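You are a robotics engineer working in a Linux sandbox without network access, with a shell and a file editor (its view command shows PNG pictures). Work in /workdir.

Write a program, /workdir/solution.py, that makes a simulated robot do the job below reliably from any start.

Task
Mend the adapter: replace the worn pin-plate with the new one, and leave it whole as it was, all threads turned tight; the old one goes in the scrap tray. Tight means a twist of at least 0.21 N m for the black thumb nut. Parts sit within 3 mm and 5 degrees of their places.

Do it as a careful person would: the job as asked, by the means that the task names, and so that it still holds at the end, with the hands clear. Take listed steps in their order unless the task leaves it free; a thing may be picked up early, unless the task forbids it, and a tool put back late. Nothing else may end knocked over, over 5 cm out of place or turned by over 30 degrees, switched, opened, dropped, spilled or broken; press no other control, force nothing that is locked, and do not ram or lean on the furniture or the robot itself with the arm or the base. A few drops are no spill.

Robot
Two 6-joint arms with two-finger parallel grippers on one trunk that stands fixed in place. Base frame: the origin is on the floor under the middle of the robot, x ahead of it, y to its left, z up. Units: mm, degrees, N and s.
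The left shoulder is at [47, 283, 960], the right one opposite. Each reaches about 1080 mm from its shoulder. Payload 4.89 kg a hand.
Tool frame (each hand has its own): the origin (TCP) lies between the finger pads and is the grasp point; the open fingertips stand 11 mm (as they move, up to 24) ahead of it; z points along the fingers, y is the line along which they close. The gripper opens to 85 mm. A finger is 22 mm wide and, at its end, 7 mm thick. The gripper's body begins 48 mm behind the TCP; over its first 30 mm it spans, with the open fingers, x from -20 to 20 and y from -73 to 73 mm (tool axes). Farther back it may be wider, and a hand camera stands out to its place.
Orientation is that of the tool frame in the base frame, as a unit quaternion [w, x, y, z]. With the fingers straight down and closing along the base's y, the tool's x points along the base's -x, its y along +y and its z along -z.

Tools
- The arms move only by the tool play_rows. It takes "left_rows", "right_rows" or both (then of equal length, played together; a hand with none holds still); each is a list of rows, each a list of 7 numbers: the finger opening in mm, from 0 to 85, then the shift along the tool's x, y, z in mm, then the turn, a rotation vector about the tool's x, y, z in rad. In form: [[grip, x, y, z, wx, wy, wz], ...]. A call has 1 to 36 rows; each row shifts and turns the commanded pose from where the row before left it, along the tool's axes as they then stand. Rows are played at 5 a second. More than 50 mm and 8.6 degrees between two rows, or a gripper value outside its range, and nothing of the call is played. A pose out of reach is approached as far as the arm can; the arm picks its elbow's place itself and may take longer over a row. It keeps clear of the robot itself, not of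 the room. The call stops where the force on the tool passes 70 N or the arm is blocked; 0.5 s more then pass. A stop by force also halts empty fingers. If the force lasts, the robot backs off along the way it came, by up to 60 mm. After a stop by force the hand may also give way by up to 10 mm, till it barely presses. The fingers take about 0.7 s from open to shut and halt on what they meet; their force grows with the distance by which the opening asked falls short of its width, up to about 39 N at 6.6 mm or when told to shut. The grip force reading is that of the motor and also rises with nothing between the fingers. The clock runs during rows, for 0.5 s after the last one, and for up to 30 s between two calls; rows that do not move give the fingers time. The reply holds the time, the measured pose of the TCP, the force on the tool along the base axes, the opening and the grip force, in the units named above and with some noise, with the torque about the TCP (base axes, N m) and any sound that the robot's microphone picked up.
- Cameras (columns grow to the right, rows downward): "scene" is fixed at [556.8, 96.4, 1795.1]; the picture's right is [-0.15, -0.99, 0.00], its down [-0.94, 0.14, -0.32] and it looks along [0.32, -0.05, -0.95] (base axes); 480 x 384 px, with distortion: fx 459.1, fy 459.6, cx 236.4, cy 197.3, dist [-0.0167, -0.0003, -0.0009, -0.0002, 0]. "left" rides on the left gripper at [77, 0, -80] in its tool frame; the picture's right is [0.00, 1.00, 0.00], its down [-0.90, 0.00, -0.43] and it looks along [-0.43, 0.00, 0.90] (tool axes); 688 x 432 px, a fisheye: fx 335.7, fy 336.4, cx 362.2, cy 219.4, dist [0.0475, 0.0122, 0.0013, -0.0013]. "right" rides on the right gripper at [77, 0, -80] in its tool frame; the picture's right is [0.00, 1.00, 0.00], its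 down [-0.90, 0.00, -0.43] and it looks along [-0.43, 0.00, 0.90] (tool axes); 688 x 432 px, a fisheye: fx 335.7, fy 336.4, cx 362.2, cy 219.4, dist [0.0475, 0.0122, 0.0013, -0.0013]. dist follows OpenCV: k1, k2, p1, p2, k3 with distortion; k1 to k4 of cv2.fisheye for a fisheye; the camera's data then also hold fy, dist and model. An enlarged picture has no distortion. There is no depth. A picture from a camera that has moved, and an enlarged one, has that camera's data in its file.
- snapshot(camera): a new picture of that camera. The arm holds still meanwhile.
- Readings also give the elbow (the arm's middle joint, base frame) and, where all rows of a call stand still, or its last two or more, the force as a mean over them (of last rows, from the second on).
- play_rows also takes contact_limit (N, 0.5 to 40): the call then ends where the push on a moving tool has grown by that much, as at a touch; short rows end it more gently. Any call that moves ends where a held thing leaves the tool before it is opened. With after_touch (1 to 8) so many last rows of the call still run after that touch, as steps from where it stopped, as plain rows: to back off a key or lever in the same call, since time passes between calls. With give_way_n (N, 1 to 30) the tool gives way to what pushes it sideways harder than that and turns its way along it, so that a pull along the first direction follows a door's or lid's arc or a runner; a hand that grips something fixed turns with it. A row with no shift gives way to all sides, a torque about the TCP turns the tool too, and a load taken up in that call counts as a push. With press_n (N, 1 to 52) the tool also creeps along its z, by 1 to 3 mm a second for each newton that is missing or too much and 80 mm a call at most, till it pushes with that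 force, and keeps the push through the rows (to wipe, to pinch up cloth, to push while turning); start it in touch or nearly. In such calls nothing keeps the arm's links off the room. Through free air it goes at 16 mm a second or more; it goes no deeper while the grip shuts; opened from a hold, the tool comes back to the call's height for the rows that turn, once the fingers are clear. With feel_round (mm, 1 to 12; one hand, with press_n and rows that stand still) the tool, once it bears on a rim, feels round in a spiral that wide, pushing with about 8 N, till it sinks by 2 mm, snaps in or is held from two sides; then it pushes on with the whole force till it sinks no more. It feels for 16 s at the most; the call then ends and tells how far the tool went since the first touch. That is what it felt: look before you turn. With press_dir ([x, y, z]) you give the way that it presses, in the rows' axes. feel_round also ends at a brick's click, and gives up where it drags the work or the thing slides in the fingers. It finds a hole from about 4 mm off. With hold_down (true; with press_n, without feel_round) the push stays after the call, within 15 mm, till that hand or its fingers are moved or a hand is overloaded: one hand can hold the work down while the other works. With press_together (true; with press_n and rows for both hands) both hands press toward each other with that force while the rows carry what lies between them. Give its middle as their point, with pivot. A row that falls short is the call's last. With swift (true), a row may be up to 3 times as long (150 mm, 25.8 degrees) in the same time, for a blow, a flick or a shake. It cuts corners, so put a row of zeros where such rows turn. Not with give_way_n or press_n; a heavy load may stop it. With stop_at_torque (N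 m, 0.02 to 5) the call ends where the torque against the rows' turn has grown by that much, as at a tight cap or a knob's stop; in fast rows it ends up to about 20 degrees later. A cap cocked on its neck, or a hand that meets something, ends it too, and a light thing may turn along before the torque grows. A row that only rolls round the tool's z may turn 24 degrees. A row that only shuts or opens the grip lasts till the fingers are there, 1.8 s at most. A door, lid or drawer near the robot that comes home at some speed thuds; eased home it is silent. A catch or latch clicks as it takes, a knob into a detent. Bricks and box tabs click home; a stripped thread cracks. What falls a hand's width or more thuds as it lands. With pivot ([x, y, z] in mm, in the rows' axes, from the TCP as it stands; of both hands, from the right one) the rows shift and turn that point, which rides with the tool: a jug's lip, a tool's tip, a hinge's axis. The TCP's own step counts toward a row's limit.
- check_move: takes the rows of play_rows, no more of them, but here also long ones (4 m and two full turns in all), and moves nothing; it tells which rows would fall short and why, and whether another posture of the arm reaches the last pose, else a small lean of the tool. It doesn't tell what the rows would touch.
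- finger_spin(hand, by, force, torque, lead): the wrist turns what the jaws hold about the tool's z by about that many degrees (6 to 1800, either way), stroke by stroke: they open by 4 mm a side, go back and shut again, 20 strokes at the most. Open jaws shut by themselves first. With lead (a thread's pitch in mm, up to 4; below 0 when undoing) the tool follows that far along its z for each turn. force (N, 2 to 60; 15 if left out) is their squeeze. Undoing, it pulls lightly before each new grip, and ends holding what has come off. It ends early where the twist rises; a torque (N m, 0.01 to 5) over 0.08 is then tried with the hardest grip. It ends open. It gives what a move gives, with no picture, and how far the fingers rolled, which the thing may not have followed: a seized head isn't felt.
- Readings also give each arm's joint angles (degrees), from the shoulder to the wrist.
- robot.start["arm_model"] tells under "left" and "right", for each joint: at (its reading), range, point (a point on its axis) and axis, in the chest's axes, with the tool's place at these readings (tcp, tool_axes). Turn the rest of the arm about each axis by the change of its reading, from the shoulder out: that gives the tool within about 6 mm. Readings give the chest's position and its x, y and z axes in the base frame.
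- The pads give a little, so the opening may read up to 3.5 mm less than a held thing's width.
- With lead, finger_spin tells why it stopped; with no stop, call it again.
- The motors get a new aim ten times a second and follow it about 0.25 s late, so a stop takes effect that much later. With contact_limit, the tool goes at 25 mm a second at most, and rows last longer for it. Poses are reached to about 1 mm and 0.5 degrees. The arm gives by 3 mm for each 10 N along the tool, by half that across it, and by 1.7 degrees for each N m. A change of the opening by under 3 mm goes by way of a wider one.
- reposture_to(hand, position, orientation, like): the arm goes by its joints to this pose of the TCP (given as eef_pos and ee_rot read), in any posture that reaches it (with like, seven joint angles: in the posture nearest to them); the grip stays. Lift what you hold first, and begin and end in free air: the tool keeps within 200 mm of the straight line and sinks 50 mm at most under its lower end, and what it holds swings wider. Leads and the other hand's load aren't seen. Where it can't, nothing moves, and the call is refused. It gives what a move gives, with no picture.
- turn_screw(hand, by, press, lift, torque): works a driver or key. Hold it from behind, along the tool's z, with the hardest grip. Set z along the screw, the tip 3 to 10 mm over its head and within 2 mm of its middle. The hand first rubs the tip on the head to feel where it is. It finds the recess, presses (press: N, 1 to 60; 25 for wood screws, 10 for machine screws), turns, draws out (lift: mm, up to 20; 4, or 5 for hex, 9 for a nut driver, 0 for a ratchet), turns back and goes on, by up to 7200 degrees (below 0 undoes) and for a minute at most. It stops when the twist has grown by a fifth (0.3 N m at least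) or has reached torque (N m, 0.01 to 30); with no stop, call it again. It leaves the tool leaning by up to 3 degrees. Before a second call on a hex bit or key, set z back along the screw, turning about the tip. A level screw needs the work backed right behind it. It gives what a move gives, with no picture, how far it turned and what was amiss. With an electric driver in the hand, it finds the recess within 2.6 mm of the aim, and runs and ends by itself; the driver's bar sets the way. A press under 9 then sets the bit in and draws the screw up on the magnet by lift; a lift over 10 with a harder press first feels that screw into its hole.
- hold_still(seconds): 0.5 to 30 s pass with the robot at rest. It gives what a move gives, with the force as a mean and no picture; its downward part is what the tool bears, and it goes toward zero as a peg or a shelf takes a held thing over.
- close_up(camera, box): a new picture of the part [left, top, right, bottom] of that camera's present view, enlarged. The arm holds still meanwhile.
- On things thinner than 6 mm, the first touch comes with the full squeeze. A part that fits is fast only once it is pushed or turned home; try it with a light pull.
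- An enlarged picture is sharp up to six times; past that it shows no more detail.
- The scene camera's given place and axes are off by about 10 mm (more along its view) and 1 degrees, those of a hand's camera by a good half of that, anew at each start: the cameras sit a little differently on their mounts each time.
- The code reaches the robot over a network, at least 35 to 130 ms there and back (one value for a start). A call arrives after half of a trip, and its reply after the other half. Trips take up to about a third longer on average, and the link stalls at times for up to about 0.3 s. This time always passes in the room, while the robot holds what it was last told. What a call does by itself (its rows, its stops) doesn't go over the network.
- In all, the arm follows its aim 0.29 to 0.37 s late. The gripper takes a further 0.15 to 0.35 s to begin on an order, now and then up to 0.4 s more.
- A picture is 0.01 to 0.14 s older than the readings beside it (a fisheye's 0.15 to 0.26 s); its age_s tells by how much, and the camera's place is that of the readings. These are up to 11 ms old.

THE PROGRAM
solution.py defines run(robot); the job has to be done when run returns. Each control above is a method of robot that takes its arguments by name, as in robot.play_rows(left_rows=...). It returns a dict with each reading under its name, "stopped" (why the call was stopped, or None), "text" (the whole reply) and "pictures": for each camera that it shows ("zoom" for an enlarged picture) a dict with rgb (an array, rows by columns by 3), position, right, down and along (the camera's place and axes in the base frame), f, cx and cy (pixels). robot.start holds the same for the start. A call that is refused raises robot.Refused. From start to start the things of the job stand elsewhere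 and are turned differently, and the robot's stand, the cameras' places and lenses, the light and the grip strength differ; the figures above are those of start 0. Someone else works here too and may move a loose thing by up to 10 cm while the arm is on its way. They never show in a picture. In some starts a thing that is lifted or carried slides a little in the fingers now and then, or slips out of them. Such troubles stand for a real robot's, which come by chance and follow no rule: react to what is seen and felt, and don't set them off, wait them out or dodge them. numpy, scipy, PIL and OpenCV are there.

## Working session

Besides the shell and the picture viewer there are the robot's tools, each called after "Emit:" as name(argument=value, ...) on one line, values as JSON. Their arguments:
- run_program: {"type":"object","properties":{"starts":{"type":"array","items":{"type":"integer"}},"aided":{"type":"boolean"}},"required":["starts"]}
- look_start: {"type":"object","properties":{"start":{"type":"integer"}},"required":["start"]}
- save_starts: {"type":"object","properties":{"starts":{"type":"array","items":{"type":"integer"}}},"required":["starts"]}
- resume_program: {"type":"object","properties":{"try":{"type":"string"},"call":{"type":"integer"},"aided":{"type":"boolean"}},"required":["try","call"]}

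Start 0 reads:
time: 0.0
left_eef_pos: [504.4, 245.1, 1115.0]
left_ee_rot: [0.0, 0.0, 1.0, 0.0]
left_ft_force: [-0.4, -0.3, 0.3]
left_moment: [0.04, 0.03, -0.02]
left_width: 84.9
left_gripper_force: 0.0
left_joint angles: [5.2, -4.4, 0.0, 98.4, 93.9, 90.0, 5.2]
left_elbow: [28.8, 415.8, 1380.9]
right_eef_pos: [544.2, -133.9, 1102.7]
right_ee_rot: [0.001, 0.0, 1.0, 0.001]
right_ft_force: [0.2, -0.1, -0.6]
right_moment: [0.02, 0.01, 0.03]
right_width: 85.3
right_gripper_force: 0.0
right_joint angles: [16.8, 7.5, 0.0, 87.9, 95.4, 89.9, 16.8]
right_elbow: [108.8, -396.0, 1382.7]
chest position: [-0.1, 0.0, 960.0]
chest axes: [[1.0, 0.0, 0.0], [0.0, 1.0, 0.0], [0.0, 0.0, 1.0]]
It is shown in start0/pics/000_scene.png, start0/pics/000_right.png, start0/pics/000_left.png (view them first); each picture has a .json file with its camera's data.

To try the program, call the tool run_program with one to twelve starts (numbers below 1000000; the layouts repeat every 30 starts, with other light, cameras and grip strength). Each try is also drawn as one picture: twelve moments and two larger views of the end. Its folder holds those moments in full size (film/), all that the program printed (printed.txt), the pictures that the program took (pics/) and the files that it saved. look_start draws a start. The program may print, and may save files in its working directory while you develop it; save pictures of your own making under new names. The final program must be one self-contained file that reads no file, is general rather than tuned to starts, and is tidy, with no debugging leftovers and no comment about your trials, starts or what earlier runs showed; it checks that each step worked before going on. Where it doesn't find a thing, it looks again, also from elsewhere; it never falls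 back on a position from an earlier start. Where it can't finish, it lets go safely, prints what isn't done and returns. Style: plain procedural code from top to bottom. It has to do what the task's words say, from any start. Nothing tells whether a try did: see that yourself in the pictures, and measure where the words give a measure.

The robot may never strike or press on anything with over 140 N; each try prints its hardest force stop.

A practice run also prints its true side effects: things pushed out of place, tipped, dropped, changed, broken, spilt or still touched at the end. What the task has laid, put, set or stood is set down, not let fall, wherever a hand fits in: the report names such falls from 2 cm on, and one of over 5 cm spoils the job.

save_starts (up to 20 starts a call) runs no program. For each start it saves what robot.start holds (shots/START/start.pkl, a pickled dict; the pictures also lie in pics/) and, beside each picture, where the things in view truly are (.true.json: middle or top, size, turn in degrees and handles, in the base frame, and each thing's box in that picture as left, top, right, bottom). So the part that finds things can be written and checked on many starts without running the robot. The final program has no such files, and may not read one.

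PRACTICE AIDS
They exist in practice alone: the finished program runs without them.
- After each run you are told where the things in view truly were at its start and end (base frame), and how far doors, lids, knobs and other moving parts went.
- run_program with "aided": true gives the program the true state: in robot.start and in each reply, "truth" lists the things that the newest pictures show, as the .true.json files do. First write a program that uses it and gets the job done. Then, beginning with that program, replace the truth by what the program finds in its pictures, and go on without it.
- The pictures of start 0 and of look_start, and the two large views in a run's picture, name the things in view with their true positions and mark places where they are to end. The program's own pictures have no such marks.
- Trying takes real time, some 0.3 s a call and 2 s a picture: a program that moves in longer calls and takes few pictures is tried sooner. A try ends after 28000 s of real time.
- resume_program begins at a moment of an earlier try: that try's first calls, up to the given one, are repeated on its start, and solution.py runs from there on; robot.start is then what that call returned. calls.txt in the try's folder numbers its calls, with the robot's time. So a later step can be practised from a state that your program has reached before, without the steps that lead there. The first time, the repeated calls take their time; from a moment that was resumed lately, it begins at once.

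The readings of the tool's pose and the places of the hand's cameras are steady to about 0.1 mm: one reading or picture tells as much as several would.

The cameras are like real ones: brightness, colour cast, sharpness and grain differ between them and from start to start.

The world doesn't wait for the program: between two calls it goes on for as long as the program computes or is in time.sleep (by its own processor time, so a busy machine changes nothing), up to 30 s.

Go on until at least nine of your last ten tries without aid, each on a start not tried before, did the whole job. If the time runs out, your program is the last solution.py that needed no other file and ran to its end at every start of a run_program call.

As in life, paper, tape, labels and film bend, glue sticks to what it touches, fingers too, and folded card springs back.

```bash
cd /workdir && ls -laR . | head -50 && cat start0/pics/*.json
```

```text
.:
total 16
drwxr-xr-x  4 agent agent 4096 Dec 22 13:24 .
drwxr-xr-x 22 root  root  4096 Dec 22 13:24 ..
drwxr-xr-x  2 agent agent 4096 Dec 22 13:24 pics
drwxr-xr-x  3 agent agent 4096 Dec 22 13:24 start0

./pics:
total 8
drwxr-xr-x 2 agent agent 4096 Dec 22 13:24 .
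drwxr-xr-x 4 agent agent 4096 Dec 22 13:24 ..

./start0:
total 12
drwxr-xr-x 3 agent agent 4096 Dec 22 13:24 .
drwxr-xr-x 4 agent agent 4096 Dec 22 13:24 ..
drwxr-xr-x 2 agent agent 4096 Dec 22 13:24 pics

./start0/pics:
total 860
drwxr-xr-x 2 agent agent   4096 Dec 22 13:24 .
drwxr-xr-x 3 agent agent   4096 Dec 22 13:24 ..
-rw-r--r-- 1 agent agent    267 Jan  1  1970 000_left.json
-rw-r--r-- 1 agent agent 321108 Jan  1  1970 000_left.png
-rw-r--r-- 1 agent agent    269 Jan  1  1970 000_right.json
-rw-r--r-- 1 agent agent 309802 Jan  1  1970 000_right.png
-rw-r--r-- 1 agent agent    276 Jan  1  1970 000_scene.json
-rw-r--r-- 1 agent agent 224067 Jan  1  1970 000_scene.png
{"position": [427.9, 246.1, 1195.1], "right": [0.0007, 1.0, 0.0009], "down": [0.9026, -0.001, 0.4306], "along": [0.4306, 0.0006, -0.9026], "f": 335.7, "cx": 362.2, "cy": 219.4, "fy": 336.4, "dist": [0.0475, 0.0122, 0.0013, -0.0013], "model": "fisheye", "age_s": 0.22}{"position": [467.8, -133.2, 1182.6], "right": [0.001, 1.0, 0.0024], "down": [0.9021, -0.0019, 0.4314], "along": [0.4315, 0.0017, -0.9021], "f": 335.7, "cx": 362.2, "cy": 219.4, "fy": 336.4, "dist": [0.0475, 0.0122, 0.0013, -0.0013], "model": "fisheye", "age_s": 0.181}{"position": [556.8, 96.4, 1795.1], "right": [-0.1489, -0.9889, 0.0], "down": [-0.9354, 0.1408, -0.3242], "along": [0.3206, -0.0483, -0.946], "f": 459.1, "cx": 236.4, "cy": 197.3, "fy": 459.6, "dist": [-0.0167, -0.0003, -0.0009, -0.0002, 0], "model": "radial", "age_s": 0.099}
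```

View /workdir/start0/pics/000_scene.png

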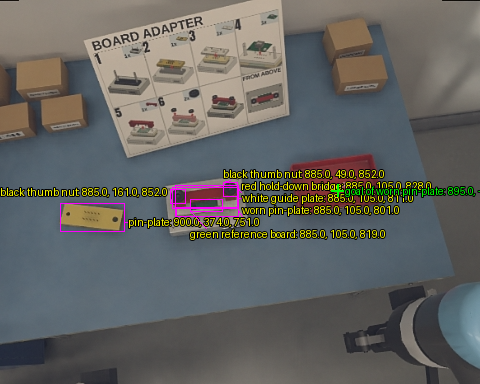

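View /workdir/start0/pics/000_right.png

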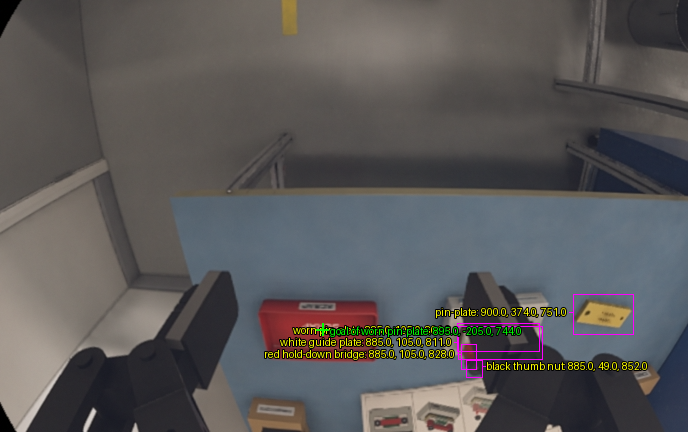

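View /workdir/start0/pics/000_left.png

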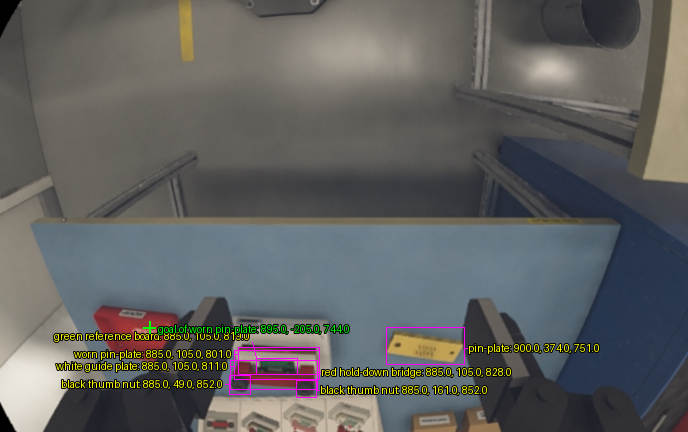

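Emit:
save_starts(starts=[0,1,2,3,4,5,6,7,8,9,10,11,12,13,14,15,16,17,18,19])

```text
shots/0: start.pkl, pics/000_scene.true.json, pics/000_right.true.json, pics/000_left.true.json
shots/1: start.pkl, pics/000_scene.true.json, pics/000_right.true.json, pics/000_left.true.json
shots/2: start.pkl, pics/000_scene.true.json, pics/000_right.true.json, pics/000_left.true.json
shots/3: start.pkl, pics/000_scene.true.json, pics/000_right.true.json, pics/000_left.true.json
shots/4: start.pkl, pics/000_scene.true.json, pics/000_right.true.json, pics/000_left.true.json
shots/5: start.pkl, pics/000_scene.true.json, pics/000_right.true.json, pics/000_left.true.json
shots/6: start.pkl, pics/000_scene.true.json, pics/000_right.true.json, pics/000_left.true.json
shots/7: start.pkl, pics/000_scene.true.json, pics/000_right.true.json, pics/000_left.true.json
shots/8: start.pkl, pics/000_scene.true.json, pics/000_right.true.json, pics/000_left.true.json
shots/9: start.pkl, pics/000_scene.true.json, pics/000_right.true.json, pics/000_left.true.json
shots/10: start.pkl, pics/000_scene.true.json, pics/000_right.true.json, pics/000_left.true.json
shots/11: start.pkl, pics/000_scene.true.json, pics/000_right.true.json, pics/000_left.true.json
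shots/12: start.pkl, pics/000_scene.true.json, pics/000_right.true.json, pics/000_left.true.json
shots/13: start.pkl, pics/000_scene.true.json, pics/000_right.true.json, pics/000_left.true.json
shots/14: start.pkl, pics/000_scene.true.json, pics/000_right.true.json, pics/000_left.true.json
shots/15: start.pkl, pics/000_scene.true.json, pics/000_right.true.json, pics/000_left.true.json
shots/16: start.pkl, pics/000_scene.true.json, pics/000_right.true.json, pics/000_left.true.json
shots/17: start.pkl, pics/000_scene.true.json, pics/000_right.true.json, pics/000_left.true.json
shots/18: start.pkl, pics/000_scene.true.json, pics/000_right.true.json, pics/000_left.true.json
shots/19: start.pkl, pics/000_scene.true.json, pics/000_right.true.json, pics/000_left.true.json
```

```bash
cd /workdir && ls -la shots/0 shots/0/pics && cat shots/0/pics/000_scene.true.json && python3 -c "
import pickle
d=pickle.load(open('shots/0/start.pkl','rb'))
for k,v in d.items():
    if k=='pictures':
        for c,p in v.items():
            print(c,{a:(b.shape if a=='rgb' else b) for a,b in p.items()})
    else: print(k,':',v)
"; nproc; free -g; python3 -c "import cv2,scipy,numpy;print(cv2.__version__,scipy.__version__,numpy.__version__)"; pip list 2>/dev/null
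```

```text
shots/0:
total 2300
drwxr-xr-x  3 agent agent    4096 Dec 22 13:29 .
drwxr-xr-x 22 agent agent    4096 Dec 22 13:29 ..
drwxr-xr-x  2 agent agent    4096 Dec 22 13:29 pics
-rw-r--r--  1 agent agent 2341178 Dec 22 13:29 start.pkl

shots/0/pics:
total 892
drwxr-xr-x 2 agent agent   4096 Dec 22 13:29 .
drwxr-xr-x 3 agent agent   4096 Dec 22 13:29 ..
-rw-r--r-- 1 agent agent    267 Jan  1  1970 000_left.json
-rw-r--r-- 1 agent agent 327913 Jan  1  1970 000_left.png
-rw-r--r-- 1 agent agent   1346 Jan  1  1970 000_left.true.json
-rw-r--r-- 1 agent agent    269 Jan  1  1970 000_right.json
-rw-r--r-- 1 agent agent 320358 Jan  1  1970 000_right.png
-rw-r--r-- 1 agent agent   1288 Jan  1  1970 000_right.true.json
-rw-r--r-- 1 agent agent    276 Jan  1  1970 000_scene.json
-rw-r--r-- 1 agent agent 222921 Jan  1  1970 000_scene.png
-rw-r--r-- 1 agent agent   1345 Jan  1  1970 000_scene.true.json
{"time_s": 0.0, "things": [{"name": "pin-plate", "centre": [900.0, 374.0, 751.0], "size": [140.0, 50.0, 22.0], "yaw": 75.0, "tilt": 0, "foot_top_z": [740.0, 762.0], "box": [60, 203, 124, 231]}, {"name": "white guide plate", "centre": [885.0, 105.0, 811.0], "size": [140.0, 54.0, 18.0], "yaw": -90.0, "tilt": 0, "foot_top_z": [802.0, 820.0], "box": [175, 185, 238, 216]}, {"name": "green reference board", "centre": [885.0, 105.0, 819.0], "size": [68.0, 44.0, 14.0], "yaw": -90.0, "tilt": 0, "foot_top_z": [812.0, 826.0], "box": [190, 199, 222, 211]}, {"name": "red hold-down bridge", "centre": [885.0, 105.0, 828.0], "size": [140.0, 24.0, 32.0], "yaw": -90.0, "tilt": 0, "foot_top_z": [812.0, 844.0], "box": [172, 187, 237, 208]}, {"name": "black thumb nut", "centre": [885.0, 161.0, 852.0], "size": [30.0, 30.0, 16.0], "yaw": -90.0, "tilt": 0, "foot_top_z": [844.0, 860.0], "box": [170, 189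, 185, 203]}, {"name": "black thumb nut", "centre": [885.0, 49.0, 852.0], "size": [30.0, 30.0, 16.0], "yaw": -90.0, "tilt": 0, "foot_top_z": [844.0, 860.0], "box": [223, 182, 237, 196]}, {"name": "worn pin-plate", "centre": [885.0, 105.0, 801.0], "size": [140.0, 50.0, 22.0], "yaw": -90.0, "tilt": 0, "foot_top_z": [790.0, 812.0], "box": [176, 207, 238, 216]}, {"name": "scrap tray", "top": [895.0, -205.0, 744.0], "size": [192.0, 112.0], "yaw": -90.0}]}stopped : None
text : time: 0.0
left_eef_pos: [504.4, 245.1, 1115.0]
left_ee_rot: [0.0, 0.0, 1.0, 0.0]
left_ft_force: [-0.4, -0.3, 0.3]
left_moment: [0.04, 0.03, -0.02]
left_width: 84.9
left_gripper_force: 0.0
left_joint angles: [5.2, -4.4, 0.0, 98.4, 93.9, 90.0, 5.2]
left_elbow: [28.8, 415.8, 1380.9]
right_eef_pos: [544.2, -133.9, 1102.7]
right_ee_rot: [0.001, 0.0, 1.0, 0.001]
right_ft_force: [0.2, -0.1, -0.6]
right_moment: [0.02, 0.01, 0.03]
right_width: 85.3
right_gripper_force: 0.0
right_joint angles: [16.8, 7.5, 0.0, 87.9, 95.4, 89.9, 16.8]
right_elbow: [108.8, -396.0, 1382.7]
chest position: [-0.1, 0.0, 960.0]
chest axes: [[1.0, 0.0, 0.0], [0.0, 1.0, 0.0], [0.0, 0.0, 1.0]]
time : 0.0
left_eef_pos : [504.4, 245.1, 1115.0]
left_ee_rot : [0.0, 0.0, 1.0, 0.0]
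left_ft_force : [-0.4, -0.3, 0.3]
left_moment : [0.04, 0.03, -0.02]
left_width : 84.9
left_gripper_force : 0.0
left_joint angles : [5.2, -4.4, 0.0, 98.4, 93.9, 90.0, 5.2]
left_elbow : [28.8, 415.8, 1380.9]
right_eef_pos : [544.2, -133.9, 1102.7]
right_ee_rot : [0.001, 0.0, 1.0, 0.001]
right_ft_force : [0.2, -0.1, -0.6]
right_moment : [0.02, 0.01, 0.03]
right_width : 85.3
right_gripper_force : 0.0
right_joint angles : [16.8, 7.5, 0.0, 87.9, 95.4, 89.9, 16.8]
right_elbow : [108.8, -396.0, 1382.7]
chest position : [-0.1, 0.0, 960.0]
chest axes : [[1.0, 0.0, 0.0], [0.0, 1.0, 0.0], [0.0, 0.0, 1.0]]
scene {'position': array([ 556.8,   96.4, 1795.1]), 'right': array([-0.1489, -0.9889,  0.    ]), 'down': array([-0.9354,  0.1408, -0.3242]), 'along': array([ 0.3206, -0.0483, -0.946 ]), 'f': 459.1, 'cx': 236.4, 'cy': 197.3, 'fy': 459.6, 'dist': array([-0.0167, -0.0003, -0.0009, -0.0002,  0.    ]), 'model': 'radial', 'age_s': 0.099, 'rgb': (384, 480, 3)}
right {'position': array([ 467.8, -133.2, 1182.6]), 'right': array([0.001 , 1.    , 0.0024]), 'down': array([ 0.9021, -0.0019,  0.4314]), 'along': array([ 0.4315,  0.0017, -0.9021]), 'f': 335.7, 'cx': 362.2, 'cy': 219.4, 'fy': 336.4, 'dist': array([ 0.0475,  0.0122,  0.0013, -0.0013]), 'model': 'fisheye', 'age_s': 0.181, 'rgb': (432, 688, 3)}
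left {'position': array([ 427.9,  246.1, 1195.1]), 'right': array([7.e-04, 1.e+00, 9.e-04]), 'down': array([ 0.9026, -0.001 ,  0.4306]), 'along': array([ 4.306e-01,  6.000e-04, -9.026e-01]), 'f': 335.7, 'cx': 362.2, 'cy': 219.4, 'fy': 336.4, 'dist': array([ 0.0475,  0.0122,  0.0013, -0.0013]), 'model': 'fisheye', 'age_s': 0.22, 'rgb': (432, 688, 3)}
arm_model : {'left': {'at': [5.2, -4.44, 0.0, 98.37, 93.93, 90.0, 5.19], 'range': [[-170.0, 170.0], [-95.0, 112.0], [0.0, 0.0], [2.0, 164.0], [-66.0, 273.0], [-170.0, 170.0], [-175.0, 175.0]], 'point': [[60.0, 420.0, 0.0], [47.5, 282.6, 0.0], [47.5, 282.6, 0.0], [26.6, 416.0, 423.7], [416.1, 380.6, 396.9], [404.6, 254.1, 396.9], [504.2, 245.0, 296.9]], 'axis': [[0.0, 0.0, -1.0], [0.0906, 0.9959, 0.0], [0.0, 0.0, 0.0], [0.0906, 0.9959, 0.0], [-0.0906, -0.9959, 0.0], [0.9959, -0.0906, 0.0], [0.0, 0.0001, 1.0]], 'slides': [False, False, False, False, False, False, False], 'tcp': [504.2, 245.0, 154.8], 'tool_axes': [[-1.0, 0.0001, 0.0], [0.0001, 1.0, -0.0001], [0.0, -0.0001, -1.0]]}, 'right': {'at': [16.77, 7.5, 0.0, 87.87, 95.44, 89.94, 16.8], 'range': [[-170.0, 170.0], [-95.0, 112.0], [0.0, 0.0], [2.0, 164.0], [-66.0, 273.0], [-170.0, 170.0], [-175.0, 175.0]], 'point': [[60.0, -420.0, 0.0], [20.2, -287.9, 0.0], [20.2, -287.9, 0.0], [111.1, -397.3, 421.4], [484.8, -284.7, 384.7], [448.2, -163.1, 384.7], [544.0, -134.1, 284.8]], 'axis': [[0.0, 0.0, 1.0], [-0.2885, 0.9575, 0.0], [0.0, 0.0, 0.0], [-0.2885, 0.9575, 0.0], [0.2885, -0.9575, 0.0], [-0.9575, -0.2885, -0.0012], [0.0009, 0.0014, -1.0]], 'slides': [False, False, False, False, False, False, False], 'tcp': [544.1, -133.9, 142.8], 'tool_axes': [[-1.0, 0.0005, -0.0009], [0.0005, 1.0, 0.0014], [0.0009, 0.0014, -1.0]]}}
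2
               total        used        free      shared  buff/cache   available
Mem:               3           0           3           0           0           3
Swap:              0           0           0
4.12.0 1.16.1 2.3.5
```

Emit:
save_starts(starts=[20,21,22,23,24,25,26,27,28,29])

```text
shots/20: start.pkl, pics/000_scene.true.json, pics/000_right.true.json, pics/000_left.true.json
shots/21: start.pkl, pics/000_scene.true.json, pics/000_right.true.json, pics/000_left.true.json
shots/22: start.pkl, pics/000_scene.true.json, pics/000_right.true.json, pics/000_left.true.json
shots/23: start.pkl, pics/000_scene.true.json, pics/000_right.true.json, pics/000_left.true.json
shots/24: start.pkl, pics/000_scene.true.json, pics/000_right.true.json, pics/000_left.true.json
shots/25: start.pkl, pics/000_scene.true.json, pics/000_right.true.json, pics/000_left.true.json
shots/26: start.pkl, pics/000_scene.true.json, pics/000_right.true.json, pics/000_left.true.json
shots/27: start.pkl, pics/000_scene.true.json, pics/000_right.true.json, pics/000_left.true.json
shots/28: start.pkl, pics/000_scene.true.json, pics/000_right.true.json, pics/000_left.true.json
shots/29: start.pkl, pics/000_scene.true.json, pics/000_right.true.json, pics/000_left.true.json
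```

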